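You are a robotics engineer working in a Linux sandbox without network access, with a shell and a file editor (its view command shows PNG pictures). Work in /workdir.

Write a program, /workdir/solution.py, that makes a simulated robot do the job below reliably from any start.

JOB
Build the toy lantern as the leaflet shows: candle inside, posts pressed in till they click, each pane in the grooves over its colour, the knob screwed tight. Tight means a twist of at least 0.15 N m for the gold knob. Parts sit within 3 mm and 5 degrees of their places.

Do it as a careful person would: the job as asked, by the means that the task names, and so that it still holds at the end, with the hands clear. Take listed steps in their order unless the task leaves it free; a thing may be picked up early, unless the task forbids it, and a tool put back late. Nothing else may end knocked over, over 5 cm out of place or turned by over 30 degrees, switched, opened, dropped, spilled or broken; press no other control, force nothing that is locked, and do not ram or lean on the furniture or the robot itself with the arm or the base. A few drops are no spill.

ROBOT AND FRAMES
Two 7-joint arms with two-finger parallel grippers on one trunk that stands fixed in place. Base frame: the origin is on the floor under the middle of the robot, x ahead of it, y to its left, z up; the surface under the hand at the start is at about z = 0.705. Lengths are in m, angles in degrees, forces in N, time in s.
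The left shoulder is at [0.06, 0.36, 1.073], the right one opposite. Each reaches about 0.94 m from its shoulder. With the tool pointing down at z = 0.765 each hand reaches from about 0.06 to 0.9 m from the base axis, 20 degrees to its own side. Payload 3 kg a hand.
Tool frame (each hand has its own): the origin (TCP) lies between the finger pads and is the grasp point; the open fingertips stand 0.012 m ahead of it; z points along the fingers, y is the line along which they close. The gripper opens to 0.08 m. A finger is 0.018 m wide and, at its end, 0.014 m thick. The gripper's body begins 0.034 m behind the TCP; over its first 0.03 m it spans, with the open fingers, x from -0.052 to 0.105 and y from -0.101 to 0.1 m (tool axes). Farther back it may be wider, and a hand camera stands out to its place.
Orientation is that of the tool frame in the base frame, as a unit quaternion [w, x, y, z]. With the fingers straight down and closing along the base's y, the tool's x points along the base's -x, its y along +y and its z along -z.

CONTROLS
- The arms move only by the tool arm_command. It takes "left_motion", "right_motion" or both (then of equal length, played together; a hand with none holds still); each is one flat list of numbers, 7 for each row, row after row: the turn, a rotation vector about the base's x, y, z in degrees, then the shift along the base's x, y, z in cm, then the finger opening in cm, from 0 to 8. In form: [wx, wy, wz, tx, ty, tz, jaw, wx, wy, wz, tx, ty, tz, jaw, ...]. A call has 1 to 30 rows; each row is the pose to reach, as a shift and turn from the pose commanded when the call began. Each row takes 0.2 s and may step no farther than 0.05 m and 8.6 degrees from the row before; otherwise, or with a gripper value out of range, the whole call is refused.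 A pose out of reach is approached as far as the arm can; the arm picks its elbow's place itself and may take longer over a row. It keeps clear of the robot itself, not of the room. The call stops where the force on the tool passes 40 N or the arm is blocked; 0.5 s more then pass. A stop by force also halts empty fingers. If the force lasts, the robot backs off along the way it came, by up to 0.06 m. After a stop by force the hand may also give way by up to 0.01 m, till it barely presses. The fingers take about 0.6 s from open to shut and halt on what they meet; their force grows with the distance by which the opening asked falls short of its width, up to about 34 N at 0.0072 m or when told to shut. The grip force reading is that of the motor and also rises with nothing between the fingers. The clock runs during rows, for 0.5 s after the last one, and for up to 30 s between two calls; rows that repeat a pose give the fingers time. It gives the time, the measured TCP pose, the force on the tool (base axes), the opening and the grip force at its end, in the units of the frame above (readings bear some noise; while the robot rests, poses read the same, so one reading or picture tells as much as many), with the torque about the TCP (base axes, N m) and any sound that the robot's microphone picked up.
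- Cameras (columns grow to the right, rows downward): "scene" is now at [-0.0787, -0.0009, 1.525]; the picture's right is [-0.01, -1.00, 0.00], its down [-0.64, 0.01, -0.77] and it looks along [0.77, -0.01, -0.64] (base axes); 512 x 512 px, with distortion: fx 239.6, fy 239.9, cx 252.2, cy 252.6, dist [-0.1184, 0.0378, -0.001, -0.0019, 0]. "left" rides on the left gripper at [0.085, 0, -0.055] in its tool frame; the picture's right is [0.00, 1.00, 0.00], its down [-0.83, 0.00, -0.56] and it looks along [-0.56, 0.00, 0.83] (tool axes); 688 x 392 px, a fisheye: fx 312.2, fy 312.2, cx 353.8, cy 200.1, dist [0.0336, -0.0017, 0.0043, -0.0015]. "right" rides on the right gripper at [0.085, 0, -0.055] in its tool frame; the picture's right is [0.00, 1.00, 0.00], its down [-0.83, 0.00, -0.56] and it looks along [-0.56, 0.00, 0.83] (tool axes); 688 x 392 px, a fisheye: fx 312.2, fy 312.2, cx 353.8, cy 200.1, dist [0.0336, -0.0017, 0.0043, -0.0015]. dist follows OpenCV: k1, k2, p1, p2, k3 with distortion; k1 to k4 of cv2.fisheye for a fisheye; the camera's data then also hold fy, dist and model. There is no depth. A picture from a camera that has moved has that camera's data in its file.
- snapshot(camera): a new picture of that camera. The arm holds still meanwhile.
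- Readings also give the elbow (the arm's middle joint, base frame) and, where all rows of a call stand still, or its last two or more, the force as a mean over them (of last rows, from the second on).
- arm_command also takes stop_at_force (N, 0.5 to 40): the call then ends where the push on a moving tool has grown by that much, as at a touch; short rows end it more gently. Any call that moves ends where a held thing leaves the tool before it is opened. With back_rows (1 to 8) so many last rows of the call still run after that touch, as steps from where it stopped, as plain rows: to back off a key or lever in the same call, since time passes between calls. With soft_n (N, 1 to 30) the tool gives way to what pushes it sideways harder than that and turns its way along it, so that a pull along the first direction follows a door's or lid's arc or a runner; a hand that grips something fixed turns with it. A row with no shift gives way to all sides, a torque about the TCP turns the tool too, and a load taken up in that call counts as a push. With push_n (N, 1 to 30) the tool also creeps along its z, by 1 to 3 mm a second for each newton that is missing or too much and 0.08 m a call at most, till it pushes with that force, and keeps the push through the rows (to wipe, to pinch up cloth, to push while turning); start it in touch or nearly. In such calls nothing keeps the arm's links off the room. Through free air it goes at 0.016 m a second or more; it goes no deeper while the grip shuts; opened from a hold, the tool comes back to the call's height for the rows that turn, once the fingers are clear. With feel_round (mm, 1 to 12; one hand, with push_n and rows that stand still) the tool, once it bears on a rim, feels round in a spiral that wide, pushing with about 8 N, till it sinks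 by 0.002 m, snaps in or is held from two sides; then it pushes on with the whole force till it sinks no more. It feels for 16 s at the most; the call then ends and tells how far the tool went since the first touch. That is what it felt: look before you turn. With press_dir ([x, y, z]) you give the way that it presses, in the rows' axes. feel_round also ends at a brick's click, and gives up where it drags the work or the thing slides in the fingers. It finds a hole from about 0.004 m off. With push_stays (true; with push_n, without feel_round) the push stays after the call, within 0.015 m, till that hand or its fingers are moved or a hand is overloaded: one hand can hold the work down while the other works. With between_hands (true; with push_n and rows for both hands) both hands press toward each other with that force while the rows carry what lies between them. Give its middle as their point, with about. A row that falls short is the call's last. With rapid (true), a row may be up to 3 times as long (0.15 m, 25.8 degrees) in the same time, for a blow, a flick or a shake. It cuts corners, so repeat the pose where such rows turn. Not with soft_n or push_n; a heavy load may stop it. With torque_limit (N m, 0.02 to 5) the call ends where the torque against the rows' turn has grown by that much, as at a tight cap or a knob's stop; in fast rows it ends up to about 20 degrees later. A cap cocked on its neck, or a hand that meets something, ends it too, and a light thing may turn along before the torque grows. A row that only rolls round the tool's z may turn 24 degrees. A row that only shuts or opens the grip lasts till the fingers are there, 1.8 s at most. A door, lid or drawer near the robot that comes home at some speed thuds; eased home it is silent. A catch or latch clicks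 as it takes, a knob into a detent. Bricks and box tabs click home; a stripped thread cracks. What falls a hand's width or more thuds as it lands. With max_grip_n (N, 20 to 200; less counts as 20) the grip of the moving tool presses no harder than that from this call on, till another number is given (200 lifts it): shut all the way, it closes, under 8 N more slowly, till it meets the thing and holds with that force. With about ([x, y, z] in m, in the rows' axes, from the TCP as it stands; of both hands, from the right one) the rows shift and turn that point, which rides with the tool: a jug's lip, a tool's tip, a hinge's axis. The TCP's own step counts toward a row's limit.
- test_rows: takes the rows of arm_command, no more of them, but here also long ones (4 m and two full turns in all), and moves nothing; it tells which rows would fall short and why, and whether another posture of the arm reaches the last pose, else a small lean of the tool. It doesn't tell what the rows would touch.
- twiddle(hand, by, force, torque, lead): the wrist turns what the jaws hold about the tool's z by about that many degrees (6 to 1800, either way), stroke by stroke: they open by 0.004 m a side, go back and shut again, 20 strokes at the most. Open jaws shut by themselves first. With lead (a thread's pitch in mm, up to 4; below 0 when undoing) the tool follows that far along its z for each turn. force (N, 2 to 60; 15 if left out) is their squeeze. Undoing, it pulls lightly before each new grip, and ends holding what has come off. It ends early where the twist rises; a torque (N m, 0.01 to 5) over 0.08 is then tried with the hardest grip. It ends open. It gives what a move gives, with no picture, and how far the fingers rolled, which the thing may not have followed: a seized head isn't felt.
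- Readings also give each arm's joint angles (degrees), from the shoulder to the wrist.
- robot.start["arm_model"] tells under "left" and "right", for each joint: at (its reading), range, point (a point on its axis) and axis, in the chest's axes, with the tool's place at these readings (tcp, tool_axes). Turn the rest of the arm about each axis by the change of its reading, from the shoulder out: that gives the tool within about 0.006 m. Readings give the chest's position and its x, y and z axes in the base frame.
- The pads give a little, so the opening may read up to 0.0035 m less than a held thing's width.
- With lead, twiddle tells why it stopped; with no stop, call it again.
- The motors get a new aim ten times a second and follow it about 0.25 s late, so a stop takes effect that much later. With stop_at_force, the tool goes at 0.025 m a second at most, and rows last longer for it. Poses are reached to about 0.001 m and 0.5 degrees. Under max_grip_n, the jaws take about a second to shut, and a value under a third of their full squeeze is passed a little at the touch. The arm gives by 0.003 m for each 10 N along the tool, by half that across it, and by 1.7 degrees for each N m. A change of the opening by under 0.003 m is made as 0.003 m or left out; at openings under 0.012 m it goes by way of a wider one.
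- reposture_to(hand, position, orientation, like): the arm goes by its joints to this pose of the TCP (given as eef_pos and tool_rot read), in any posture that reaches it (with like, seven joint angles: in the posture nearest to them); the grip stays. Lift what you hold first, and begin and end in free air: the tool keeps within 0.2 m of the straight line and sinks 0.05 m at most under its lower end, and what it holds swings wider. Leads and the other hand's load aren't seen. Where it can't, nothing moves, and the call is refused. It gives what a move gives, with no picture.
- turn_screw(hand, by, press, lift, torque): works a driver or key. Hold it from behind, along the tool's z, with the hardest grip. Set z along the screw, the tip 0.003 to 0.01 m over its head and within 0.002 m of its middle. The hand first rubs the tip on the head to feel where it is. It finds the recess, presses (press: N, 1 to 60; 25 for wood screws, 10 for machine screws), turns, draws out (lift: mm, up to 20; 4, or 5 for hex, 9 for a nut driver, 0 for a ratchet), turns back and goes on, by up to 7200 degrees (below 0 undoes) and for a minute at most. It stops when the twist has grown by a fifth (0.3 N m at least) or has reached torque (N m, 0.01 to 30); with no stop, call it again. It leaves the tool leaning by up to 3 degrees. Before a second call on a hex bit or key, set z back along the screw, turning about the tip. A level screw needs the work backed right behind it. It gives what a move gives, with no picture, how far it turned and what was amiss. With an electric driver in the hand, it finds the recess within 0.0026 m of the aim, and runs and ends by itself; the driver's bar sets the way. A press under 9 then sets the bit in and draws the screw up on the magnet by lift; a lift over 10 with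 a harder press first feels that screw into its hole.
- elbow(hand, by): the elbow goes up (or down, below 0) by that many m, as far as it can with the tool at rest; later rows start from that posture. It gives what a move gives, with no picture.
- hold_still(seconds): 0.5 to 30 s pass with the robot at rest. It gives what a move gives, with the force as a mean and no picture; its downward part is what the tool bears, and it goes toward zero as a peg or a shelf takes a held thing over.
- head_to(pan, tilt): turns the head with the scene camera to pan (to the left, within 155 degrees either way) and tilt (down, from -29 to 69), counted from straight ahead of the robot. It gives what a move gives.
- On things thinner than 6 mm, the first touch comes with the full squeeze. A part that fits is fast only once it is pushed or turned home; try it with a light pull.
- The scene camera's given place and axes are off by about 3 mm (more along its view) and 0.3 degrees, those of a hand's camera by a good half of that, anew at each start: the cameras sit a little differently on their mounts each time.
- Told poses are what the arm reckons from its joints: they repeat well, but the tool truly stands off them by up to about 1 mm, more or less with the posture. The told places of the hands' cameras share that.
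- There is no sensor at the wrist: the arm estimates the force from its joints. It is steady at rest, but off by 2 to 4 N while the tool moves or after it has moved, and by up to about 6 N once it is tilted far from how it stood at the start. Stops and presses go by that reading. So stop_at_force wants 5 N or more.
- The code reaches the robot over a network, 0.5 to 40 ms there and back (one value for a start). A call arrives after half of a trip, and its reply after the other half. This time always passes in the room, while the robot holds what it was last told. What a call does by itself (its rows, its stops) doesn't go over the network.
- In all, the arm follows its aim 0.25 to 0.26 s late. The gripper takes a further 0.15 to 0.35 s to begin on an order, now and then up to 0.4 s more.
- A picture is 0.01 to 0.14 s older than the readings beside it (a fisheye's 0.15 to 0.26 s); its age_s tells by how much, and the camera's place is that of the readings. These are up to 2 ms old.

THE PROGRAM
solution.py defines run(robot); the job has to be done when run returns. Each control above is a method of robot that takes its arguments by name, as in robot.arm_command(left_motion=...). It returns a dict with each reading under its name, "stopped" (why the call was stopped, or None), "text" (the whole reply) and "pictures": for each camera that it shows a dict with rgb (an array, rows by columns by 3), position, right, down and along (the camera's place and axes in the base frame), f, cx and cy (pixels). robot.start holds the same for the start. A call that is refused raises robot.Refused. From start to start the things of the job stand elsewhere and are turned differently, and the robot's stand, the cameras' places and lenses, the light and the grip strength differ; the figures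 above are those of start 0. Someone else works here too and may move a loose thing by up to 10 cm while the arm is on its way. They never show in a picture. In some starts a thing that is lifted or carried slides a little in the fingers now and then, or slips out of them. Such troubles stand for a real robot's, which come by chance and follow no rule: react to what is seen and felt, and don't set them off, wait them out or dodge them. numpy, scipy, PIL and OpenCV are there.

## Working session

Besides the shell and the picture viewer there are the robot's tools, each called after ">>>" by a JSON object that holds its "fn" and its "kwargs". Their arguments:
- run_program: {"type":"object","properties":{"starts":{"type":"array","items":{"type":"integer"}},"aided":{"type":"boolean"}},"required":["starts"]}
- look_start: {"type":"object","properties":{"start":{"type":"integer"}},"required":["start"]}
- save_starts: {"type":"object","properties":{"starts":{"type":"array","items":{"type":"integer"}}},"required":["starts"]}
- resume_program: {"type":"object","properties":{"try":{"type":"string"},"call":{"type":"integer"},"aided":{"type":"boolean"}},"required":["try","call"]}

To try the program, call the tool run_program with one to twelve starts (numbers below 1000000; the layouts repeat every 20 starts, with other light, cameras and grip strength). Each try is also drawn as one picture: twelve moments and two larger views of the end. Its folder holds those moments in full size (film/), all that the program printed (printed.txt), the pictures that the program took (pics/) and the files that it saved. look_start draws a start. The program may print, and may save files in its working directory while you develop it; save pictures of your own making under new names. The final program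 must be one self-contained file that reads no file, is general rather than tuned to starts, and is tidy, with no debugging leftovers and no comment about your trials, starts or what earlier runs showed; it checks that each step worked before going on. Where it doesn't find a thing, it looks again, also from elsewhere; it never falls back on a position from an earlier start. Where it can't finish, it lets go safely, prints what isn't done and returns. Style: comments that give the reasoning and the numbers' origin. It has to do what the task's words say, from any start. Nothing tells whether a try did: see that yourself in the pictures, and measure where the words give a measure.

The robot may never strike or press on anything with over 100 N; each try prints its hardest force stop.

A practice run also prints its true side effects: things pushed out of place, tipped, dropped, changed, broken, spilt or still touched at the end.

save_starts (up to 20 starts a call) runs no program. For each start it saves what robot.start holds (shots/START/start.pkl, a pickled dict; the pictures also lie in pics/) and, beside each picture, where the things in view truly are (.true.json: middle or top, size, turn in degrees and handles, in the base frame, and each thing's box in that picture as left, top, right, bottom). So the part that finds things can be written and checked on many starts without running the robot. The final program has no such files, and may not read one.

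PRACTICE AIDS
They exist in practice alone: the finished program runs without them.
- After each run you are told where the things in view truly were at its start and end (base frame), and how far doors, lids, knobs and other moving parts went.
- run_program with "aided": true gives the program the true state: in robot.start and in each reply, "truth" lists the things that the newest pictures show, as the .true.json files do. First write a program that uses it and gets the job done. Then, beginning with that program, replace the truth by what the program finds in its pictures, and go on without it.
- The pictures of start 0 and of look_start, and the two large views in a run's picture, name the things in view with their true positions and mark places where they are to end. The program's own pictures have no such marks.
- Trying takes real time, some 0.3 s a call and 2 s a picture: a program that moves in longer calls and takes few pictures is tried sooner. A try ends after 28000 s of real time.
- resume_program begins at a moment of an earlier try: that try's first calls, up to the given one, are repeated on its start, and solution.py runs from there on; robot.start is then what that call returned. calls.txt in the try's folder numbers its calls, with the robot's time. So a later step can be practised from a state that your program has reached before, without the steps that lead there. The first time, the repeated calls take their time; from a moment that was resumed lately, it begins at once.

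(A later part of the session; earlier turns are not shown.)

```bash
cd /workdir && cat src/d_scene.py
```

```text
# ---------------------------------------------------------------- what stands where

class Part:
    """A loose part, standing or as it has fallen."""

    def __init__(self, kind, place):
        self.kind, self.place = kind, place

    def upright(self):
        return tilt_of(self.place) < 8  # a pane leans by up to 4 degrees in its rack

    def heights(self):
        return carry(self.place, self.kind.points)[:, 2]

    def grasps(self):
        """Every way of taking it with the tool no more than 50 degrees off the vertical.

        A post or pane that has toppled is taken across its foot, the camera toward that end, and
        handed on to the other hand. A pane has the same print both ways up, so either end will do."""
        kind = self.kind
        ways = [(yaw, lean, kind.grasp) for yaw in range(0, 360, kind.period or 15)
                for lean in range(-60, 61, 15 if self.upright() else 5) if abs(lean) <= kind.lean]
        if kind is CANDLE:  # tall enough to be taken with the fingertips over a tray's rim
            ways += [(yaw, 0, 27 * MM) for yaw in range(0, 360, 15)]
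        if kind in (POST, *PANES):
            across = [(yaw, -lean, height * MM) for yaw in range(0, 360, 90) for lean in (90, 105, 75)
                      for height in (36, 26, 44, 16) if lean > 80 or height < 30]  # out of the other hand's way
            ways += across + [(yaw, 180 + lean, kind.top - height) for yaw, lean, height in across if kind in PANES]
        return [grasp for grasp in (Grasp(self, *way) for way in ways) if tilt_of(self.place @ grasp.on_part) > 130]


class Grasp:
    """A way of holding a part: the tool's turn about the part's axis, its lean against that axis
    (degrees), and the TCP's height on it."""

    def __init__(self, part, yaw, lean, height):
        self.part, self.kind, self.lean = part, part.kind, lean
        self.handed_on = abs(lean) > 60
        self.by_edges = part.kind in PANES and yaw % 180 == 90
        self.width = 73 * MM if self.by_edges else part.kind.width
        self.opening = min(self.width + (18 if part.upright() else 10) * MM, 0.08)
        short = 0  # of the part's axis
        if self.handed_on and part.kind in PANES and not self.by_edges:
            short = 19 * MM  # so that the pane's edge clears the gripper
        elif abs(lean) >= 45 and part.upright():
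            short = 4 * MM  # only a part that touches a wall is taken so steeply
        self.on_part = tool_at(height * UP + turn(z=yaw)[:, 0] * np.sign(lean) * short, yaw, lean)

    def tool(self):
        """The tool's pose, raised where a fingertip's corner would hang too low."""
        tool = self.part.place @ self.on_part
        if self.part.upright():
            floor, wide = tool[2, 3] - 12 * MM, 0
        else:
            floor, wide = max(self.part.heights().min(), TABLE_Z) + 2 * MM, self.opening / 2 + 14 * MM
        lowest = carry(tool, [(9 * MM * a, wide * b, 12 * MM) for a, b in CORNERS])[:, 2].min()
        return drawn(tool, tool[2, 3] + max(floor - lowest, 0))


class Press:
    """The shut fingers, upright and at this yaw, set down on the middle of a part."""

    width = opening = 0.0

    def __init__(self, part, yaw):
        self.part, self.kind, self.yaw = part, part.kind, yaw

    def tool(self):
        line = carry(self.part.place, self.kind.middle[:3, 3]) + np.arange(80)[:, None] * MM * UP
        inside = np.min([piece.distance(carry(inverse(self.part.place), line)) for piece in self.kind.shape], axis=0) < MM
        return tool_at(line[inside][-1] + 12 * MM * UP, self.yaw)


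def upended(kind, place):
    """A post's or pane's pose with its ends changed over."""
    return place @ kind.middle @ pose(rotation=turn(y=180)) @ inverse(kind.middle)


def on_floor(kind, place):
    """Whether a part at this pose stands on the table, a tray or its rack."""
    return Part(kind, place).upright() and min(abs(place[2, 3] - z) for z in kind.floors) < 5 * MM


def slack(kind, shift, degrees, standing):
    """A spread for fit. A standing part may be shifted and turned, and a pane leans in its rack;
    one that has dropped may lie anyhow."""
    if standing:
        return shift, shift, 0.5, 2 * (kind in PANES), 0, degrees * (kind.period > 0)
    return shift, shift, shift, degrees, degrees, degrees * (kind.period > 0)


def refine(kind, guess, views, others=()):
    """Fit a part on each floor that it may stand on or, where that fails, free to lift and tilt.

    A post is so slim that its turn may be far off: where it fits badly, other turns are tried."""
    def best_of(guesses, spread, reaches):
        best = guess, 0
        for yaw in (0, -30, 30) if kind is POST else (0,):
            for each in guesses if best[1] < 0.8 else ():
                place, share = fit(kind.shape, each @ pose(rotation=turn(z=yaw)), views, spread, reaches, others)
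                if share > best[1] and Part(kind, place).heights().min() > TABLE_Z - 6 * MM:
                    best = place, share
        return best

    floors = [at_height(guess, z) for z in kind.floors if on_floor(kind, guess)]
    standing = best_of(floors, slack(kind, 8, 12, True), (12, 6, 3, 2))
    if standing[1] > (0.8 if kind.period else 0.6):  # glossy round parts fit less well
        return standing
    free = best_of([guess, shifted(guess, 15 * MM * UP)], slack(kind, 8, 8, False), (16, 12, 6, 3, 2))
    return free if free[1] > standing[1] + 0.1 else standing


def stubs_fit(place, views):
    """How strong the edges are where a post at this pose has its bare wooden pin and tenon."""
    total = 0
    for view, piece in itertools.product(views, POST.shape[1:]):
        points, pixels, normal = outline(view, piece, place, 1.0)
        keep = view.within(pixels) & ~view.hidden(carry(place, points), [(POST.shape[0], place)], "black")
        colours = sample(view.rgb, pixels[:, None] + np.array([-1.2, 1.2])[:, None] * normal[:, None])
        total += np.linalg.norm(colours[:, 0] - colours[:, 1], axis=1)[keep].sum()
    return total


def showing(views, shape, place):
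    """The views that have most of the shape in sight."""
    corners = carry(place, np.concatenate([piece.points for piece in shape if piece.colour]))
    return [view for view in views
            if np.mean(view.within(view.project(corners)) & ~view.hidden(corners, ())) > 0.7]


def agreement(kind, place, views):
    """How well a part fits in the two views that suit it best.

    A true part fits in every view; the toys and the leaflet's drawings fit in one at most."""
    spread = slack(kind, 4, 6, True) if on_floor(kind, place) else slack(kind, 2, 2, False)
    shares = sorted(fit(kind.shape, place, [view], spread, (6, 3, 2))[1] for view in showing(views, kind.shape, place))
    return np.mean([0.4, *shares][-2:])


def confirm(kind, guesses, views):
    """The poses that these rough ones lead to, each with how well the part fits there."""
    results = []
    for guess in guesses:
        seen = showing(views, kind.shape, guess)
        if seen:
            place, _ = refine(kind, guess, seen)
            if kind is POST and tilt_of(place) > 60:
                place = max(place, upended(kind, place), key=lambda each: stubs_fit(each, seen))
            # A fit that was free to lift and tilt the shape has to be the better for it.
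            results.append((place, agreement(kind, place, seen) - 0.08 * (not on_floor(kind, place))))
    return results


def among(kind, place, places):
    return any(alike(place @ kind.middle, other @ kind.middle, 25 * MM) for other in places)


def best_places(kind, results, least):
    """The places that fit better than this, best first, each thing once."""
    places = []
    for place, share in sorted(results, key=lambda each: -each[1]):
        if share > least and not among(kind, place, places):
            places.append(place)
    return places


def pane_kind(place, views):
    """A pane's colour is the one that covers most of it; the other is its print."""
    points = carry(place, MM * np.array([(x, 0, z) for x in range(-33, 34, 6) for z in range(30, 97, 6)]))
    red = sum((sample(view.mask("red"), view.project(points)[None])
               - sample(view.mask("yellow"), view.project(points)[None])).sum()
              for view in showing(views, RED_PANE.shape, place) or views)
    return RED_PANE if red > 0 else YELLOW_PANE


def row_pose(places, along):
    """The pose on the table of a full row of four parts (60 mm apart) along the x or y axis, or None."""
    if len(places) == 4:
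        points = np.array(sorted((place[:2, 3] for place in places), key=lambda point: point[along]))
        if np.allclose(np.linalg.norm(np.diff(points, axis=0), axis=1), 0.06, atol=0.008):
            x, y = points[-1] - points[0]
            return pose([*points.mean(axis=0), TABLE_Z], turn(z=np.degrees(np.arctan2(y, x)) - 90 * along))
    return None


def square_up(posts, earlier):
    """Posts stand square in their rack, 60 mm apart: the row tells their turn better than each alone."""
    for part, old in itertools.product(posts, earlier):
        if apart(part.place, old.place) < 8 * MM:
            part.place = pose(part.place[:3, 3], old.place[:3, :3])
    for one, other in sorted(itertools.combinations(posts, 2), key=lambda two: apart(two[0].place, two[1].place)):
        if abs(wrap(apart(one.place, other.place), 0.06)) < 5 * MM:
            x, y = (one.place - other.place)[:2, 3]
            for part in (one, other):
                part.place = pose(part.place[:3, 3], turn(z=np.degrees(np.arctan2(y, x))))


class Scene:
    """The lantern as far as it is built, the loose parts and the trays."""

    def __init__(self):
        self.base = None
        self.todo, self.built = list(STEPS), []
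        self.lantern = list(BASE.shape)  # in the base's own frame
        self.loose = []
        self.trays = {}
        self.first_views, self.first_parts = [], []  # the table before anything was touched

    def next_step(self):
        """The leaflet's next step. The panes' order is free, so a fallen one waits till the rack is empty."""
        standing = [part.kind for part in self.loose if part.upright()]
        if self.todo[0][0] in PANES:
            return next((step for step in self.todo if step[0] in PANES and step[0] in standing), self.todo[0])
        return self.todo[0]

    def add(self, kind, place):
        self.todo = [step for step in self.todo if step[1] is not place]
        self.built.append((kind, place))
        self.lantern += moved(kind.shape, place)

    def things(self, but=None):
        """Every piece that stands on the table, as (piece, pose)."""
        return [*placed(self.lantern, self.base), *sum(self.trays.values(), []),
                *[each for part in self.loose if part is not but for each in placed(part.kind.shape, part.place)]]

    def relief(self, part=None, more=()):
        """The heights round a loose part, without that part, or else round the lantern."""
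        return Relief([*self.things(but=part), *more], (part.place if part else self.base)[:3, 3])

    def top(self):
        if self.base is None:
            return RACK_Z + POST.top
        return max(carry(place, piece.points)[:, 2].max() for piece, place in self.things())

    def near(self, place, but=None):
        """The pieces close enough to hide a part at this place or to blend with it."""
        return [(piece, at) for piece, at in self.things(but)
                if np.linalg.norm(carry(at, piece.points.mean(axis=0))[:2] - place[:2, 3]) < 0.17]

    def find_lantern(self, views):
        """Look for the lantern all over the table: by its fields, or by its roof once that hides them."""
        roofed = ROOF in [kind for kind, _ in self.built]
        kind = Kind("lantern", moved(ROOF.shape, seat(0, 0, 100)), 90, BASE.floors) if roofed else BASE
        rotations = [turn(z=yaw) for yaw in range(0, kind.period, 10)]
        best = 0.5
        for guess in candidates(kind.shape, views, BASE_Z, rotations, 5):
            # Of the turns that look alike, the one nearest to the last keeps the seats' order.
            yaws = yaw_of(guess) + np.arange(0, 360, kind.period)
            last = 0 if self.base is None else yaw_of(self.base)
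            for yaw in sorted(yaws, key=lambda each: abs(wrap(each - last))):
                place, share = fit(self.lantern, pose(guess[:3, 3], turn(z=yaw)),
                                   showing(views, kind.shape, guess), (8, 8, 0.5, 0, 0, 8))
                if share > best + 0.02:
                    best, found = share, place
        if best > 0.5:
            self.base = found
        return best > 0.5

    def fallen_guesses(self, kind, views, standing):
        """Rough poses at which a part of this shape may have come to rest after a fall."""
        if kind in (ROOF, ROUND_ROOF):  # too broad to topple
            return []
        if not kind.period:
            rotations = [turn(z=yaw) @ turn(x=90) for yaw in range(0, 360, 10)]
            return candidates(kind.shape, views, TRAY_Z + kind.points[:, 1].max(), rotations, 20)
        places = tumbled(kind.shape[0], views, self.first_views, placed(self.lantern, self.base), 25)
        places = [min(place, upended(kind, place), key=tilt_of) for place in places]
        if kind is POST:  # most likely it rests on one of its sides
            return [place @ pose(rotation=turn(z=-np.degrees(np.arctan2(*place[2, :2])))) for place in places]
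        # A pane on its long edge in the rack differs too little from the one that stood there.
        return places + [place @ pose([-49 * MM, 0, 36.5 * MM], turn(y=90)) for place in standing]

    def sift(self, kind, guesses, views):
        """The places, with their fit, where these guesses lead to what can be a part.

        A thing that fitted as well before anything was touched, where no part stood, is a toy, a shadow
        or a drawing."""
        first = [part.place for part in self.first_parts if part.kind in kind.twins]
        built = [self.base @ place for each, place in self.built if each in kind.twins]
        return [(place, share) for place, share in confirm(kind, guesses, views)
                if share > 0.5 and not among(kind, place, built)
                and (among(kind, place, first) or agreement(kind, place, self.first_views) < share - 0.1)]

    def find_kind(self, kind, views):
        """As many parts of this shape as are still needed. Fallen ones are sought where too few are seen to stand."""
        count = sum(each in kind.twins for each, _ in self.todo)
        rotations = [turn(z=yaw) for yaw in range(0, max(kind.period, 1), 10)]
        results = self.sift(kind, candidates(kind.shape, views, np.mean(kind.floors), rotations, 20), views)
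        standing = best_places(kind, results, 0)
        if self.first_views and len(best_places(kind, results, 0.85)) < count:
            results += self.sift(kind, self.fallen_guesses(kind, views, standing), views)
        places = best_places(kind, results, 0.62 if kind.period else 0.72)[:count]  # a circle is easily matched
        if count == 4 and not self.first_views:  # four in a row are in their rack, even if one is hard to see
            along, tray_shape = (1, POST_TRAY) if kind is POST else (0, PANE_TRAY)
            rows = [four for four in itertools.combinations(standing, 4) if row_pose(four, along) is not None]
            if rows:
                places, self.trays[along] = rows[0], placed(tray_shape, row_pose(rows[0], along))
        return [Part(pane_kind(place, views) if kind in PANES else kind, place) for place in places]

    def racked_posts(self):
        return [part for part in self.loose if part.kind is POST and on_floor(POST, part.place)]

    def find_parts(self, views):
        """Look for all parts that are not built in yet. Tells whether they and both trays are found."""
        earlier = self.racked_posts()
        kinds = dict.fromkeys(kind.twins[0] for kind, _ in self.todo)
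        self.loose = [part for kind in kinds for part in self.find_kind(kind, views)]
        square_up(self.racked_posts(), earlier)
        return len(self.trays) == 2 and Counter(part.kind for part in self.loose) == Counter(kind for kind, _ in self.todo)

    def remember(self, views):
        """Keep how the untouched table looks, to tell later what has changed."""
        self.first_views, self.first_parts = views, [Part(part.kind, part.place) for part in self.loose]
```

```bash
cd /workdir && sed -n 1,300p src/e_job.py
```

```text
# ---------------------------------------------------------------- the job

class GiveUp(Exception):
    """The job can't be finished; the message says why."""


SURVEY = ((0.46, 0.12), (0.66, 0.12), (0.66, 0.42), (0.46, 0.42))  # mirrored for the right hand
SURVEY_Z = 1.02  # over the leaflet, the tallest thing within reach
PITCH, TURNS = 1.25 * MM, 6  # the knob's thread: 7.5 mm from where it takes to the seat
SETTLE = 3  # rows at rest before a picture, which is up to 0.26 s older than the readings
HAND_OVER = 400  # the trouble of passing a part from hand to hand: as much as a lean of 35 degrees
SLIDE = 31 * MM  # room kept under a carried part, which may slide down the pads this far before it drops


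class Job:
    def __init__(self, robot):
        self.hands = [Hand(robot, "left"), Hand(robot, "right")]
        self.scene = Scene()
        self.turned = 0  # how far the knob has run down its thread, in degrees

    # ------------------------------------------------------------ getting about

    def cruise(self, hand, tool):
        """The TCP's height at which the hand, turned like this, and its part clear everything."""
        depth = 18 * MM - (hand_points(0.08, 0.08) @ tool[2, :3]).min()
        if hand.holds:
            points = carry(hand.grip, hand.holds.kind.points)
            depth = max(depth, SLIDE + 5 * MM - (points @ tool[2, :3]).min())
        return self.scene.top() + depth

    def fly(self, hand, target, rest=0):
        """Up, across and down. An arm that falls short often gets on from where it stopped."""
        for _ in range(2):
            z = max(self.cruise(hand, hand.now), self.cruise(hand, target))
            corners = [at_height(each, z) for each in (hand.now, target) if each[2, 3] < z - MM]
            if hand.go(*corners, target, rest=rest):
                return True
        hand.avoid(target)
        return False

    def park(self, hand, aside=0.42, height=SURVEY_Z):
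        self.fly(hand, tool_at([0.46, aside * hand.side, height], 0, 15))

    def travel(self, hand, target, rest=SETTLE):
        """Fly to the target with the other hand out of the way."""
        other = self.hands[hand is self.hands[0]]
        aside = max(0.42, target[1, 3] * other.side + 0.32)
        if not other.holds and (other.now[1, 3] * other.side < aside - 0.04 or other.now[2, 3] < SURVEY_Z - 0.03):
            self.park(other, aside)
        if not self.fly(hand, target, rest):
            raise FellShort

    # ------------------------------------------------------------ looking

    def pictures(self, hand, tools):
        """A view from each of these poses that the hand can reach."""
        views = []
        for tool in tools:
            with contextlib.suppress(FellShort):
                self.travel(hand, tool)
                views.append(hand.look())
        return views

    def survey(self, attempt=0):
        """Pictures of the whole table by every empty hand, as (hand, view), each attempt from other places."""
        ahead, aside = ((0, 0), (-0.04, -0.16), (0.06, -0.08))[attempt % 3]
        views = []
        for hand in sorted(self.hands[::-1], key=lambda each: not each.holds):
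            if hand.holds:
                self.park(hand)
            else:
                hand.jaw = 0.08
                tools = [tool_at([x + ahead, (y + aside) * hand.side, SURVEY_Z], 0, 15) for x, y in SURVEY]
                views += [(hand, view) for view in self.pictures(hand, tools)]
        return views

    def find_lantern(self):
        """Survey the table, from other places if need be, till the lantern is found."""
        for attempt in range(3):
            views = self.survey(attempt)
            if self.scene.find_lantern([view for _, view in views]):
                return views
        raise GiveUp("the lantern's base is not to be seen")

    def look_again(self, attempt=0):
        views = [view for _, view in self.survey(attempt)]
        self.scene.find_lantern(views)
        self.scene.find_parts(views)

    def begin(self):
        """Find the base, measure on it how each camera sits, then find the parts."""
        views = self.find_lantern()
        for hand in self.hands[::-1]:
            for _ in range(3):
                close = self.pictures(hand, [tool_at(self.scene.base[:3, 3] + 0.14 * UP, yaw * hand.side)
                                             for yaw in (0, 45, -45)])
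                base, share = calibrate(hand, close, self.scene.base) if len(close) > 1 else (None, 0)
                if share > 0.7:
                    self.scene.base = base
                    break
                hand.mount = np.zeros(6)
                views = self.find_lantern()
            else:
                raise GiveUp("the cameras could not be checked on the base")
        for hand, view in views:
            view.set_mount(hand.mount)
        views = [view for _, view in views]
        for attempt in (1, 2, None):
            if self.scene.find_parts(views) or attempt is None:
                break
            views += [view for _, view in self.survey(attempt)]
        self.scene.remember(views)

    def see_lantern(self, view, shape, shift, others=()):
        """Update the lantern's pose from a picture. Tells whether it is there."""
        scene = self.scene
        guess = pose([*scene.base[:2, 3], BASE_Z], turn(z=yaw_of(scene.base)))
        base, share = fit(shape, guess, [view], (shift, shift, 1, 0.1, 0.1, shift / 2),
                          (12, 6, 3, 2) if shift > 2 else (4, 2), others)
        if share > 0.45:
            scene.base = base
        return share > 0.45

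    def see_grip(self, hand, view):
        """Check how the part lies in the fingers, held upright: its weight may have drawn it down the pads."""
        part, others = hand.holds.part, self.scene.near(hand.now)
        frame = pose(view.tool[:3, 3], turn(z=hand.yaw(view.tool)))  # y along the closing line, z up
        shape = moved(part.kind.shape, inverse(frame) @ view.tool @ hand.grip)
        if part.kind in PANES:  # seen edge on, it shows only how it leans sideways
            found, _ = fit(shape, frame, [view], (0.3, 0.2, 0.4, 0.3, 0.2, 0.5), (4, 2), others)
        else:
            spread = np.array([1.2, 0.4, 1, 0.3, 0.5, part.kind.period > 0])
            found, share = fit(shape, frame, [view], spread, (6, 3, 2), others)
            spread += [0, 0, 5, 0, 0, 0] if part.upright() else [3, 0, 5, 0, 5, 0]  # one that lay was carried askew
            slid, slid_share = fit(shape, frame, [view], spread, (24, 12, 6, 3, 2), others)
            if slid_share > share + 0.04:
                found = slid
        hand.grip = inverse(view.tool) @ found @ inverse(frame) @ view.tool @ hand.grip

    # ------------------------------------------------------------ picking

    def fetch(self, kind, place):
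        """Take a part of this kind out of its rack or off the table, and return the hand that holds it."""
        blocked = 0
        for attempt in range(12):
            parts = [part for part in self.scene.loose if part.kind is kind]
            hand, grasp = self.choose_grasp(parts, place)
            try:
                if parts and (not grasp or blocked == 2):
                    blocked = 0
                    self.drag_clear(parts[attempt % len(parts)])
                elif grasp:
                    planned = grasp.tool()
                    if self.sight(hand, grasp):
                        if not alike(planned, grasp.tool(), 12 * MM, 10) or \
                                trouble(hand, grasp.tool(), grasp, self.scene.relief(grasp.part)) == np.inf:
                            continue  # it stands otherwise than it seemed to from afar
                        if self.grip(hand, grasp):
                            self.scene.loose.remove(grasp.part)
                            hand.rise(24 * MM)
                            holder = self.hand_on(hand, place) if grasp.handed_on else hand
                            if holder:
                                return holder
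                            self.put_back(hand)
                        else:
                            blocked += 1
            except FellShort:
                continue
            self.look_again(attempt)
        raise GiveUp(f"no {kind.name} could be found and picked up")

    def drag_clear(self, part):
        """Press on a part that the fingers can't get round, and draw it into the open."""
        relief = self.scene.relief(part)
        way = relief.way_out(carry(part.place, part.kind.points))
        cost, hand, press = min(((sum(trouble(hand, shifted(press.tool(), share * way), press, relief) for share in (0, 1)),
                                  hand, press) for hand in self.hands for press in (Press(part, yaw) for yaw in range(0, 360, 30))),
                                key=lambda each: each[0])
        if cost < np.inf and self.sight(hand, press):
            start = hand.now[2, 3]
            hand.sink(shifted(press.tool(), -5 * MM * UP))
            hand.go(shifted(hand.now, way), step=4 * MM, push_n=6)
            hand.go(at_height(hand.now, start), step=8 * MM)

    def choose_seat(self, hand, grasp, grip, place, relief):
        """Of the part's turns that look alike in its place, the one easiest for the hand, after its trouble."""
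        kind = grasp.kind
        liked = hand.middle + 110 if kind is KNOB else None  # with room for a first stroke
        seats = [place @ pose(rotation=turn(z=yaw)) for yaw in range(0, 360, kind.period or 15)]
        tools = [shifted(self.scene.base @ each @ inverse(grip), kind.short * UP) for each in seats]
        return min(((trouble(hand, tool, grasp, relief, liked), each) for tool, each in zip(tools, seats)),
                   key=lambda each: each[0])

    def choose_grasp(self, parts, place):
        """The empty hand and its grasp on one of the parts that are easiest, both where that is and where it goes.

        Both are None if there is no room for the fingers round any of the parts."""
        at_lantern, seat_trouble = self.scene.relief(), {}
        busy = [(box(None, *each), hand.now) for hand in self.hands if hand.holds for each in hand_boxes(hand.width, hand.width)]
        choices = [(np.inf, None, None)]
        for part in parts:
            relief = self.scene.relief(part, busy)
            for hand, grasp in itertools.product([hand for hand in self.hands if not hand.holds], part.grasps()):
                tool, key = grasp.tool(), (hand, part.upright(), grasp.lean)
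                if key not in seat_trouble:
                    seat_trouble[key] = HAND_OVER if grasp.handed_on else \
                        self.choose_seat(hand, grasp, inverse(tool) @ part.place, place, at_lantern)[0]
                # Each hand keeps to its own side, and leaves to the other what that can reach too.
                inward = -hand.side * tool[1, 3]
                choices.append((trouble(hand, tool, grasp, relief) + seat_trouble[key]
                                + 200 * (inward > 0.03) + 100 * inward, hand, grasp))
        return min(choices, key=lambda each: each[0])[1:]

    def sight(self, hand, grasp):
        """Look at the part from aside, then from just over it till two looks agree. False if it is gone."""
        part, kind, tool = grasp.part, grasp.kind, grasp.tool()
        hand.jaw = grasp.opening
        if not (kind is POST and part.upright()):  # a standing post shows its turn best face on
            tool = pose(tool[:3, 3], turn(z=np.copysign(35, hand.middle - hand.yaw(tool))) @ tool[:3, :3])
        self.travel(hand, hand.eased(backed(tool, self.cruise(hand, tool) + 15 * MM)))
        views = []
        for _ in range(4):
            before, others = part.place, self.scene.near(part.place, but=part)
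            views = [*views[-1:], hand.look()]
            found, _ = refine(kind, before, views, others)
            if fit(kind.shape, found, views[-1:], slack(kind, 0.7, 1, on_floor(kind, found)), (3, 2), others)[1] < 0.5:
                return False
            part.place = found
            if len(views) > 1 and alike(before, found, 5.5 * MM, 6):
                return True
            over = drawn(grasp.tool(), part.heights().max() + 27 * MM)  # fingertips clear of it
            if not (hand.go(at_height(over, max(hand.now[2, 3], over[2, 3]))) and hand.sink(over, 12, rest=SETTLE)):
                hand.avoid(over)
                raise FellShort
        return False

    def grip(self, hand, grasp):
        """Sink onto the part under the hand and shut the fingers. False if they miss it."""
        tool, start = grasp.tool(), hand.now[2, 3]
        hand.go(drawn(tool, start - 5 * MM), rest=1)
        hand.sink(drawn(tool, tool[2, 3] - 5 * MM * grasp.by_edges), 8, rest=1)  # for a flat pane, down to the table
        if hand.now[2, 3] < tool[2, 3] + 3 * MM:
            hand.set_jaw(0)
        if hand.jaw > 0 or abs(hand.width - grasp.width) > 3 * MM:
            hand.set_jaw(grasp.opening)
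            hand.go(drawn(hand.now, start), step=0.01)
            hand.avoid(tool, 0.01)
            return False
        # The pads centre the part between them and turn its flats their way.
        held = inverse(hand.now) @ grasp.part.place
        nominal = inverse(tool) @ grasp.part.place
        swing = turn_of(held[:3, :3] @ nominal[:3, :3].T)[1]
        slide = (held @ inverse(nominal))[:3, 3] * [1, 0, 1]
        hand.holds, hand.grip = grasp, pose(slide, turn(y=swing)) @ nominal
        return True

    def hand_on(self, giver, place):
        """Hold a toppled part upright before the robot, and take it from above with the other hand.

        Returns that hand, or None if it didn't get the part."""
        kind, toppled = giver.holds.kind, giver.holds.part
        if giver.grip[0, 2] > 0:  # a pane's end that is nearer the camera becomes its foot
            giver.grip, toppled.place = upended(kind, giver.grip), upended(kind, toppled.place)
        level = pose([0.55, 0, 0], giver.grip[:3, :3].T)  # both arms reach there with room at their joints
        level = pose(level[:3, 3], turn(z=-110 * giver.side - giver.yaw(level)) @ level[:3, :3])
        with contextlib.suppress(FellShort):
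            self.travel(giver, at_height(level, self.cruise(giver, level)))
            part = Part(kind, giver.now @ giver.grip)
            taker, grasp = self.choose_grasp([part], place)
            if not grasp:
                return None
            taker.jaw = grasp.opening
            over = at_height(grasp.tool(), part.heights().max() + 32 * MM)
            aside = pose(over[:3, 3] + 30 * MM * UP, turn(z=-30 * taker.side * (kind in PANES)) @ over[:3, :3])
            self.park(taker, height=aside[2, 3])
            views = self.pictures(taker, [aside, over])
            # The giver's pads hold it square, but it may have swung or slid between them.
            closing = np.abs(giver.grip[1, :3])
            part.place, share = fit(kind.shape, part.place, views, (*(3 - 2 * closing), *(0.3 + 2.7 * closing)),
                                    others=placed(fingers(giver.width), giver.now))
            if len(views) == 2 and share > 0.4 and self.grip(taker, grasp):
                opening, giver.holds = giver.holds.opening, None
                giver.set_jaw(opening)
                giver.go(giver.now @ pose(-0.08 * UP), step=0.02)
                spot = (toppled.place @ kind.middle)[:2, 3]  # free now, should it have to be put back
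                part.place = pose([*spot, TABLE_Z - kind.points[:, 2].min()], part.place[:3, :3])
                return taker
            taker.rise(0.06)
        return None

    def put_back(self, hand):
        """Set the part down where it was taken, so that it stands straight again."""
        part = hand.holds.part
        tool = part.place @ inverse(hand.grip)
        self.travel(hand, shifted(tool, (SLIDE + 20 * MM) * UP))
        hand.sink(shifted(tool, -2 * MM * UP), 8)
        self.let_go(hand)
        self.scene.loose.append(part)
```

```bash
cd /workdir && sed -n 300,600p src/e_job.py; cat dev/hooks.py; cat dev/e10.py
```

```text
        self.scene.loose.append(part)

    def let_go(self, hand):
        """Open in two steps, so as not to flick the part, and draw the fingers off it."""
        grasp, hand.holds = hand.holds, None
        hand.set_jaw(min(hand.width + 5 * MM, 0.08))
        hand.set_jaw(grasp.opening)
        hand.rise(max(grasp.kind.top - grasp.kind.grasp, 0) + 22 * MM, rest=SETTLE)

    # ------------------------------------------------------------ putting in

    def aim(self, hand, place):
        """Bring the part over its seat, measuring the lantern and the grip on the way.

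        Returns the tool's pose with the part seated."""
        kind, scene = hand.holds.kind, self.scene
        broad = kind is ROOF  # it hides what lies under it, so it is held aside at first
        for _ in range(5):
            _, chosen = self.choose_seat(hand, hand.holds, hand.grip, place, scene.relief())

            def seated():
                return scene.base @ chosen @ inverse(hand.grip)

            high = backed(seated(), self.cruise(hand, seated()))
            aside = high[:3, 1] * np.sign(-high[:3, 1] @ hand.outward(high))
            views = self.pictures(hand, [hand.eased(shifted(high, 0.16 * broad * aside))])
            if not views:
                hand.avoid(high)
                continue
            self.see_grip(hand, views[0])
            if not self.see_lantern(views[0], scene.lantern, 6, hand.load()):
                self.find_lantern()
                continue
            hover = shifted(seated(), (kind.entry + SLIDE) * UP)
            if not hand.go(at_height(hover, max(hover[2, 3], hand.now[2, 3])), hover, rest=SETTLE):
                hand.avoid(hover)
                continue
            view = hand.look()
            self.see_grip(hand, view)
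            if broad or self.see_lantern(view, scene.lantern, 2, hand.load()):
                return seated()
        raise GiveUp(f"the {kind.name} could not be brought over its place")

    def enter(self, hand, seated):
        """Start the part into its hole or grooves or onto the rod, feeling for it if it is blocked."""
        kind, rim = hand.holds.kind, seated[2, 3] + hand.holds.kind.entry
        hand.clicked, self.turned = False, 0
        over = at_height(seated, rim + 2.5 * MM)
        # The joints settle up to 0.5 mm off, so the aim is mended just over the rim.
        free = hand.sink(over, 8, rest=2) and (apart(hand.now, over) < 0.4 * MM or hand.sink(over, rest=2))
        if free:
            hand.sink(at_height(seated, rim - min(kind.entry + 3 * MM, 14 * MM)))
        touch = hand.now[2, 3]
        if touch > rim + 6 * MM:  # it has slid in the fingers, and feeling round would only twist it there
            return False
        entered = rim - (2 if kind is KNOB else 3) * MM  # the knob's thread stops it 3.5 mm down the rod
        if touch > entered and not hand.clicked:
            hand.play([hand.now] * 3, push_n=8, feel_round=3)
        return hand.clicked or hand.now[2, 3] <= max(entered, touch - 2.8 * MM)

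    def press_home(self, hand, seated):
        """Take a part that has entered the rest of the way down. Tells whether it may be let go."""
        kind = hand.holds.kind
        if kind is KNOB:
            self.start_thread(hand, seated)
            return True
        end = seated[2, 3] + (kind.short or -3 * MM)
        if hand.now[2, 3] > end + 5 * MM and not hand.clicked:
            hand.sink(at_height(hand.now, end), 8)
        if kind is POST:
            for force in (12, 20, 30, 38):
                if not hand.clicked:
                    hand.play([hand.now] * 8, push_n=force)
            return hand.clicked
        if hand.now[2, 3] > end + 5 * MM:
            hand.play([hand.now] * 10, push_n=10)
        return kind not in PANES or hand.now[2, 3] < end + kind.entry / 2  # else it may have missed a groove

    def holds_fast(self, hand, seated):
        """Draw the part back by 6 mm. If the lantern comes along with a post, or the roof with the knob,
        the part is in after all and is set down again."""
        kind, scene = hand.holds.kind, self.scene
        if kind is KNOB:
            self.start_thread(hand, seated)
        start = hand.now
        hand.rise(MM + max(hand.force[2], 0) * 0.55 * MM)  # a push has bent the arm by 0.55 mm/N
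        hand.go(shifted(start, 6 * MM * UP), step=4 * MM, rest=SETTLE)
        if kind not in (POST, KNOB):
            return False
        shape = scene.lantern if kind is POST else moved(ROOF.shape, seat(0, 0, 100))
        found, share = fit(shape, shifted(scene.base, 3 * MM * UP), [hand.look()], (2, 2, 4, 1, 1, 15), others=hand.load())
        if (found @ inverse(scene.base) @ start)[2, 3] - start[2, 3] < 3 * MM and share > 0.4:
            return False
        hand.sink(shifted(start, -2 * MM * UP))
        return True

    def put_in(self, hand, place):
        """Two tries at getting the part home. If it won't go, it is put back to be taken anew."""
        for _ in range(2):
            seated = self.aim(hand, place)
            if (self.enter(hand, seated) and self.press_home(hand, seated)) or self.holds_fast(hand, seated):
                return True
        self.put_back(hand)
        return False

    def take_again(self, kind, place):
        """Grip, with the tool upright, a part that stands at this place in the lantern but isn't home."""
        scene = self.scene
        part, relief = Part(kind, scene.base @ place), scene.relief()
        hand, grasp = min(((hand, grasp) for hand in self.hands for grasp in part.grasps() if grasp.lean == 0),
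                          key=lambda each: trouble(each[0], each[1].tool(), each[1], relief))
        hand.jaw = grasp.opening
        self.travel(hand, at_height(grasp.tool(), part.heights().max() + 32 * MM))
        self.see_lantern(hand.look(), scene.lantern + moved(kind.shape, place), 3)
        part.place = scene.base @ place
        if not self.grip(hand, grasp):
            raise Slipped(hand)
        return hand

    # ------------------------------------------------------------ the knob

    def start_thread(self, hand, seated):
        """Centre the knob on the rod and give it a first 40 degrees."""
        hand.go(at_height(seated, hand.now[2, 3]), push_n=6)
        self.turned -= hand.roll(-40, 8, push_n=6)

    def screw(self, hand):
        """Run the knob down its thread in strokes of the wrist, and tighten it. Tells whether it is tight.

        A push keeps the light lantern from turning along (each newton is good for 0.02 N m) but
        takes from the pads' hold on the knob, so several are tried."""
        seated = hand.now[:3, 3] - (TURNS - self.turned / 360) * PITCH * UP
        first, level, pushes = len(hand.twists) - 3, None, itertools.cycle((11, 14, 9))
        while self.turned < (TURNS + 2.5) * 360:
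            before = hand.yaw(hand.now)
            room, free = before - hand.middle + 145, TURNS * 360 - 25 - self.turned
            tight = False
            if room < 35:
                self.regrip(hand, seated + max(TURNS - self.turned / 360, 0) * PITCH * UP)
                continue
            if free > 5:
                hand.roll(-min(room, free), push_n=6)
            else:
                level = np.median(hand.twists[first:]) if level is None else level  # while it still ran freely
                tight = self.tighten(hand, level, next(pushes))
            self.turned += max(before - hand.yaw(hand.now), 5)
            if tight and self.turned > TURNS * 360 + 25:
                hand.play([pose(hand.now[:3, 3], turn(z=3) @ hand.now[:3, :3])] * 6, push_n=6)  # take the strain off
                return True
        return False

    def regrip(self, hand, middle):
        """Open, turn the wrist back as far as it goes and take the knob again."""
        knob, hand.holds = hand.holds, None
        hand.set_jaw(knob.opening)
        hand.go(tool_at(middle + 6 * MM * UP, hand.yaw(hand.now)))  # a push leaves the arm's aim some mm deeper
        hand.roll(hand.middle + 145 - hand.yaw(hand.now))
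        hand.go(tool_at(middle, hand.middle + 145))
        hand.holds = knob
        hand.set_jaw(0)

    @staticmethod
    def tighten(hand, level, push):
        """Turn on by 15 degrees, and tell whether the knob holds against the twist asked for.

        Each move shifts the twist's reading by chance, by some 0.08 N m. So a high reading is
        followed by small steps, and the mean of eight must lie 0.21 N m over the free-running
        level: the 0.15 N m asked for and twice the mean's scatter."""
        for count in range(1, 9):
            hand.play([pose(hand.now[:3, 3], turn(z=-(2 if count > 1 else 15) * share) @ hand.now[:3, :3])
                       for share in (0.5, 1, 1)], push_n=push)
            if np.mean(hand.twists[-count:]) - level < 0.09 + 0.12 * count / 8:
                return False
        return True

    # ------------------------------------------------------------ checking

    def inspect(self, hand, kind, place):
        """How high the part stands over its seat, or None if it isn't there, seen from up to three sides."""
        scene = self.scene
        seat_now = scene.base @ place
        x, y = (seat_now - scene.base)[:2, 3]
        # A pane has been seen edge on so far: it is looked at from across the lantern.
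        yaws = np.degrees(np.arctan2(y, x)) + np.array([-40, 40]) if kind in PANES else hand.middle + np.array([0, 90])
        height = max(seat_now[2, 3] + kind.top + 42 * MM, self.cruise(hand, tool_at(UP, 0)))
        liked = (hand.yaw(hand.now) + hand.middle) / 2
        tools = sorted((tool_at([*seat_now[:2, 3], height], yaw) for yaw in yaws), key=lambda each: abs(hand.yaw(each) - liked))
        for tool in [None] * (kind not in PANES) + tools:
            for view in [hand.look()] if tool is None else self.pictures(hand, [tool]):
                self.see_lantern(view, scene.lantern + moved(kind.shape, place), 3)
                want, fits = scene.base @ place, []
                for gap in np.arange(0, kind.entry + MM, 7 * MM):
                    if not fits or fits[0][1] < 0.8:
                        fits.append(fit(kind.shape, shifted(want, gap * UP), [view], (0.5, 0.5, 3, 0.3, 0.3, 0.3),
                                        others=scene.near(want)))
                found, share = max(fits, key=lambda each: each[1] + 0.1 * (each is fits[0]))
                if share > 0.5 and apart(found, want) < 3 * MM:
                    return found[2, 3] - want[2, 3]
        return None

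    def see_home(self, hand, kind, place, done):
        """Check the part that was let go, and press or screw it on if need be. False if it isn't there.

        done: whether the work on it ended well."""
        for _ in range(3):
            gap = self.inspect(hand, kind, place)
            if gap is None:
                return kind is POST and hand.clicked
            if done and gap < 2.5 * MM:
                return True
            hand = self.take_again(kind, shifted(place, max(gap, 0) * UP))
            if kind is KNOB:
                self.turned = min(self.turned, (TURNS + 1.5 - gap / PITCH) * 360)  # the gap is known to 1.5 turns
                done = self.screw(hand)
            else:
                hand.clicked, done = False, True
                hand.play([hand.now] * 3, push_n=10, feel_round=3)
                self.press_home(hand, self.scene.base @ place @ inverse(hand.grip))
            self.let_go(hand)
        raise GiveUp(f"the {kind.name} is in its place, but won't go home")

    def build_in(self, kind, place):
        """Fetch a part of this kind and put it into its place, till it is seen to sit there."""
        for _ in range(6):
            try:
                hand = self.fetch(kind, place)
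                if not self.put_in(hand, place):
                    continue
                # A leaning hand can't screw: it lets go, and the knob is taken again.
                done = kind is not KNOB or (tilt_of(hand.now) > 178 and self.screw(hand))
                self.let_go(hand)
            except Slipped as slip:
                hand, done = slip.args[0], kind not in (POST, KNOB)
                hand.clicked = False
                hand.set_jaw(min(kind.width + 18 * MM, 0.08))
                if apart(hand.now, self.scene.base @ place) > 30 * MM:  # else it may have dropped into its place
                    self.look_again()
                    continue
            with contextlib.suppress(Slipped):
                if self.see_home(hand, kind, place, done):
                    self.scene.add(kind, place)
                    return
            self.look_again()
        raise GiveUp(f"the {kind.name} doesn't stay in the fingers or won't go into its place")

    def build(self):
        self.begin()
        while self.scene.todo:
            self.build_in(*self.scene.next_step())

    def clear_away(self):
        """Put down what is still held, and take both hands away."""
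        for hand in self.hands:
            with contextlib.suppress(FellShort, Slipped):
                if hand.holds:
                    self.put_back(hand)
            self.park(hand)


def run(robot):
    job = Job(robot)
    try:
        job.build()
        print("The lantern is built and its knob is tight.")
    except (GiveUp, FellShort, robot.Refused) as reason:
        missing = ", ".join(kind.name for kind, _ in job.scene.todo)
        print(f"Not finished: {reason}. Not built in: {missing}.")
    job.clear_away()


# ======== dev hooks
import time as _time, json as _json, sys as _sys
_log = open('log.txt', 'w')
_state = {'pic': 0, 'calls': -2, 'quiet': 0}
def LOG(*a):
    _log.write(' '.join(str(x) for x in a) + '\n'); _log.flush()
np.set_printoptions(suppress=True, linewidth=200)
def p6(T):
    R = T[:3, :3] if T[2, 2] > -0.5 else T[:3, :3] @ DOWN
    if abs(T[2, 1]) > .8: R = T[:3, :3] @ turn(x=-90)
    return '[' + ' '.join(f'{x:.1f}' for x in np.r_[T[:3, 3]*1000, turn_of(R @ turn(z=-yaw_of(R)))[:2], yaw_of(R)]) + ']'
_take_in = Hand.take_in
_known = ('t:', 'left_', 'right_', 'left joints', 'right joints', 'chest', 'head pan', 'stop')
_last = {}
_TN = {'candle': 'toy candle', 'post': 'lantern post', 'red pane': 'red picture pane', 'yellow pane': 'yellow picture pane', 'square roof': 'square lantern roof', 'bead': 'green lantern bead', 'round roof': 'round lantern roof', 'knob': 'gold knob'}
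def _take(self, reply):
    try:
        return _take_in(self, reply)
    finally:
        if reply is not _last.get(self.name):
            _last[self.name] = reply
            _state['calls'] += 1
            extra = [l for l in reply['text'].split('\n') if l and not l.startswith(_known)]
            tr = ''
            if self.holds and 'truth' in reply:
                c = [o for o in reply['truth'] if o['name'] == _TN[self.holds.kind.name]]
                if c:
                    o = min(c, key=lambda o: np.linalg.norm(np.array(o['centre']) - self.now[:3, 3]))
                    tr = f"T{np.round(carry(inverse(self.now), o['centre'])*1000).astype(int).tolist()} tilt {o['tilt']}"
            LOG(f"    c{_state['calls']} t{reply['t']:.0f}", self.name[0], p6(self.now), 'F', *reply[self.name+'_ft_force'], 'Tz', reply[self.name+'_torque'][2], 'w', round(self.width*1000, 1), (reply['stopped'] or '').split('; the comm')[0].replace('the force on the tool changed by as much as was asked','TOUCH').replace('stopped in ',''), extra or '', tr)
            if 'truth' in reply:
                with open('truth.txt', 'a') as f: f.write(_json.dumps([_state['calls'], [(o['name'], o.get('centre'), o.get('yaw'), o.get('tilt')) for o in reply['truth']]]) + '\n')
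Hand.take_in = _take
_look = Hand.look
def _lk(self):
    v = _look(self); _state['pic'] += 1; _state['calls'] += 1; v.number = _state['pic']
    with open('views.txt', 'a') as f: f.write(_json.dumps([v.number, self.name, self.width, list(self.mount)]) + '\n')
    return v
Hand.look = _lk
_fit = fit
def fit(shape, guess, views, spread, *a, **k):
    r = _fit(shape, guess, views, spread, *a, **k)
    who = _sys._getframe(1).f_code.co_name
    if not _state['quiet'] and who not in ('calibrate', '<listcomp>', 'refine', 'best_of'):
        LOG('   fit', who, [getattr(v, 'number', 0) for v in views], p6(r[0]), 'd', p6(inverse(guess) @ r[0]), f'{r[1]:.2f}')
        with open('fits.txt', 'a') as f: f.write(_json.dumps([who, [getattr(v, 'number', 0) for v in views], guess.tolist(), r[0].tolist(), r[1]]) + '\n')
    return r
_refine = refine
def refine(kind, guess, views, *a, **k):
    r = _refine(kind, guess, views, *a, **k)
    if not _state['quiet']: LOG('   refine', kind.name, [v.number for v in views], p6(r[0]), 'd', p6(inverse(guess) @ r[0]), f'{r[1]:.2f}')
    return r
import pickle as _pickle, base64 as _b64
_KINDS = {k.name: k for k in (CANDLE, POST, RED_PANE, YELLOW_PANE, ROOF, BEAD, ROUND_ROOF, KNOB)}
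def _dump(job, name):
    s = job.scene
    d = dict(base=s.base, built=[i for i, st in enumerate(STEPS) if not any(st[1] is t[1] for t in s.todo)], loose=[(p.kind.name, p.place) for p in s.loose], trays={k: v[0][1] for k, v in s.trays.items()},
             hands=[dict(mount=h.mount, jaw=h.jaw, holds=h.holds and (h.holds.kind.name, h.holds.part.place), grip=h.grip) for h in job.hands])
    with open('states.txt', 'a') as f: f.write(f"{_state['calls']} {name} {_b64.b64encode(_pickle.dumps(d)).decode()}\n")
def _restore(job, text):
    d = _pickle.loads(_b64.b64decode(text)); s = job.scene
    s.first_views = [job.hands[0].look()]
    s.base = d['base']
    for i in (range(d['built']) if isinstance(d['built'], int) else d['built']): s.add(*STEPS[i])
    s.loose = [Part(_KINDS[n], p) for n, p in d['loose']]
    s.remember(s.first_views)
    s.trays = {k: placed((PANE_TRAY, POST_TRAY)[k], v) for k, v in d['trays'].items()}
    for h, e in zip(job.hands, d['hands']):
        h.mount, h.jaw, h.holds, h.grip = e['mount'], e['jaw'], e['holds'] and Grasp(Part(_KINDS[e['holds'][0]], e['holds'][1]), 0, 0, _KINDS[e['holds'][0]].grasp), e['grip']
def _wrap(cls, name, quiet=False, after=None):
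    f = getattr(cls, name)
    def g(self, *a, **k):
        LOG('>', name, *[getattr(x, 'name', None) or getattr(getattr(x, 'kind', None), 'name', '') for x in a])
        _state['quiet'] += quiet
        if name in ('build_in', 'aim', 'enter', 'screw'): _dump(self, name)
        try: r = f(self, *a, **k)
        finally: _state['quiet'] -= quiet
        if isinstance(r, (bool, np.bool_, float, str)) or after or name == 'inspect': LOG('<', name, round(r*1000, 1) if isinstance(r, float) else r if isinstance(r, (bool, np.bool_, str)) else '', after(self) if after else '')
        return r
    setattr(cls, name, g)
_wrap(Scene, 'find_lantern', True, lambda s: p6(s.base) if s.base is not None else '')
_wrap(Scene, 'find_parts', True, lambda s: ' '.join(p.kind.name + p6(p.place) + ('' if p.upright() else 'FALLEN') for p in s.loose) + f' trays {len(s.trays)}')
for _n in [n for n, v in vars(Job).items() if callable(v) and not n.startswith('_') and not isinstance(v, staticmethod) and n not in ('cruise', 'travel', 'fly', 'park', 'see_lantern', 'see_grip', 'tighten', 'pictures', 'choose_grasp', 'choose_seat', 'put_in', 'look_again', 'start_thread')]:
    _wrap(Job, _n)
_calibrate = calibrate
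def calibrate(hand, *a):
    r = _calibrate(hand, *a); LOG('   calibrated', hand.name, p6(r[0]), round(r[1], 2), np.round(hand.mount * [1e3, 1e3, 1e3, 1, 1, 1], 2)); return r

# whole job with forced drops (each step with chance CHANCE[kind], once)
import random
CHANCE = {'candle': .6, 'post': .4, 'red pane': .45, 'yellow pane': .45, 'square roof': .15, 'bead': .3, 'round roof': .4, 'knob': .4}
_aim2 = Job.aim
_seen, _rng = set(), []
def _aim_drop(job, hand, place):
    if not _rng: _rng.append(random.Random(int(abs(job.scene.base[0, 3]) * 1e7)))
    rng = _rng[0]
    if id(place) not in _seen:
        _seen.add(id(place))
        if rng.random() < CHANCE[hand.holds.kind.name]:
            other = job.hands[hand is job.hands[0]]; job.park(other)
            target = job.scene.base @ place @ inverse(hand.grip)
            z = job.cruise(hand, hand.now)
            way = [at_height(hand.now, z), hand.eased(at_height(pose(target[:3, 3], hand.now[:3, :3]), z))]
            poses = hand.line(hand.now, way[0], 0.04); up = len(poses); poses += hand.line(way[0], way[1], 0.04)
            k = rng.randrange(2, up + 3) if rng.random() < 0.7 else rng.randrange(2, len(poses))
            poses = poses[:k + 4][:30]
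            rows = []
            for i, each in enumerate(poses):
                rows += [*turn_of(each[:3, :3] @ hand.now[:3, :3].T), *(100 * (each[:3, 3] - hand.now[:3, 3])), 100 * min(hand.width + 0.008, 0.08) if i >= k - 1 else 0]
            LOG('DROP', hand.holds.kind.name, 'at row', k, 'of', up)
            hand.take_in(hand.robot.arm_command(**{hand.name + '_motion': [round(float(v), 4) for v in rows]}))
            hand.set_jaw(0)
    return _aim2(job, hand, place)
Job.aim = _aim_drop
```

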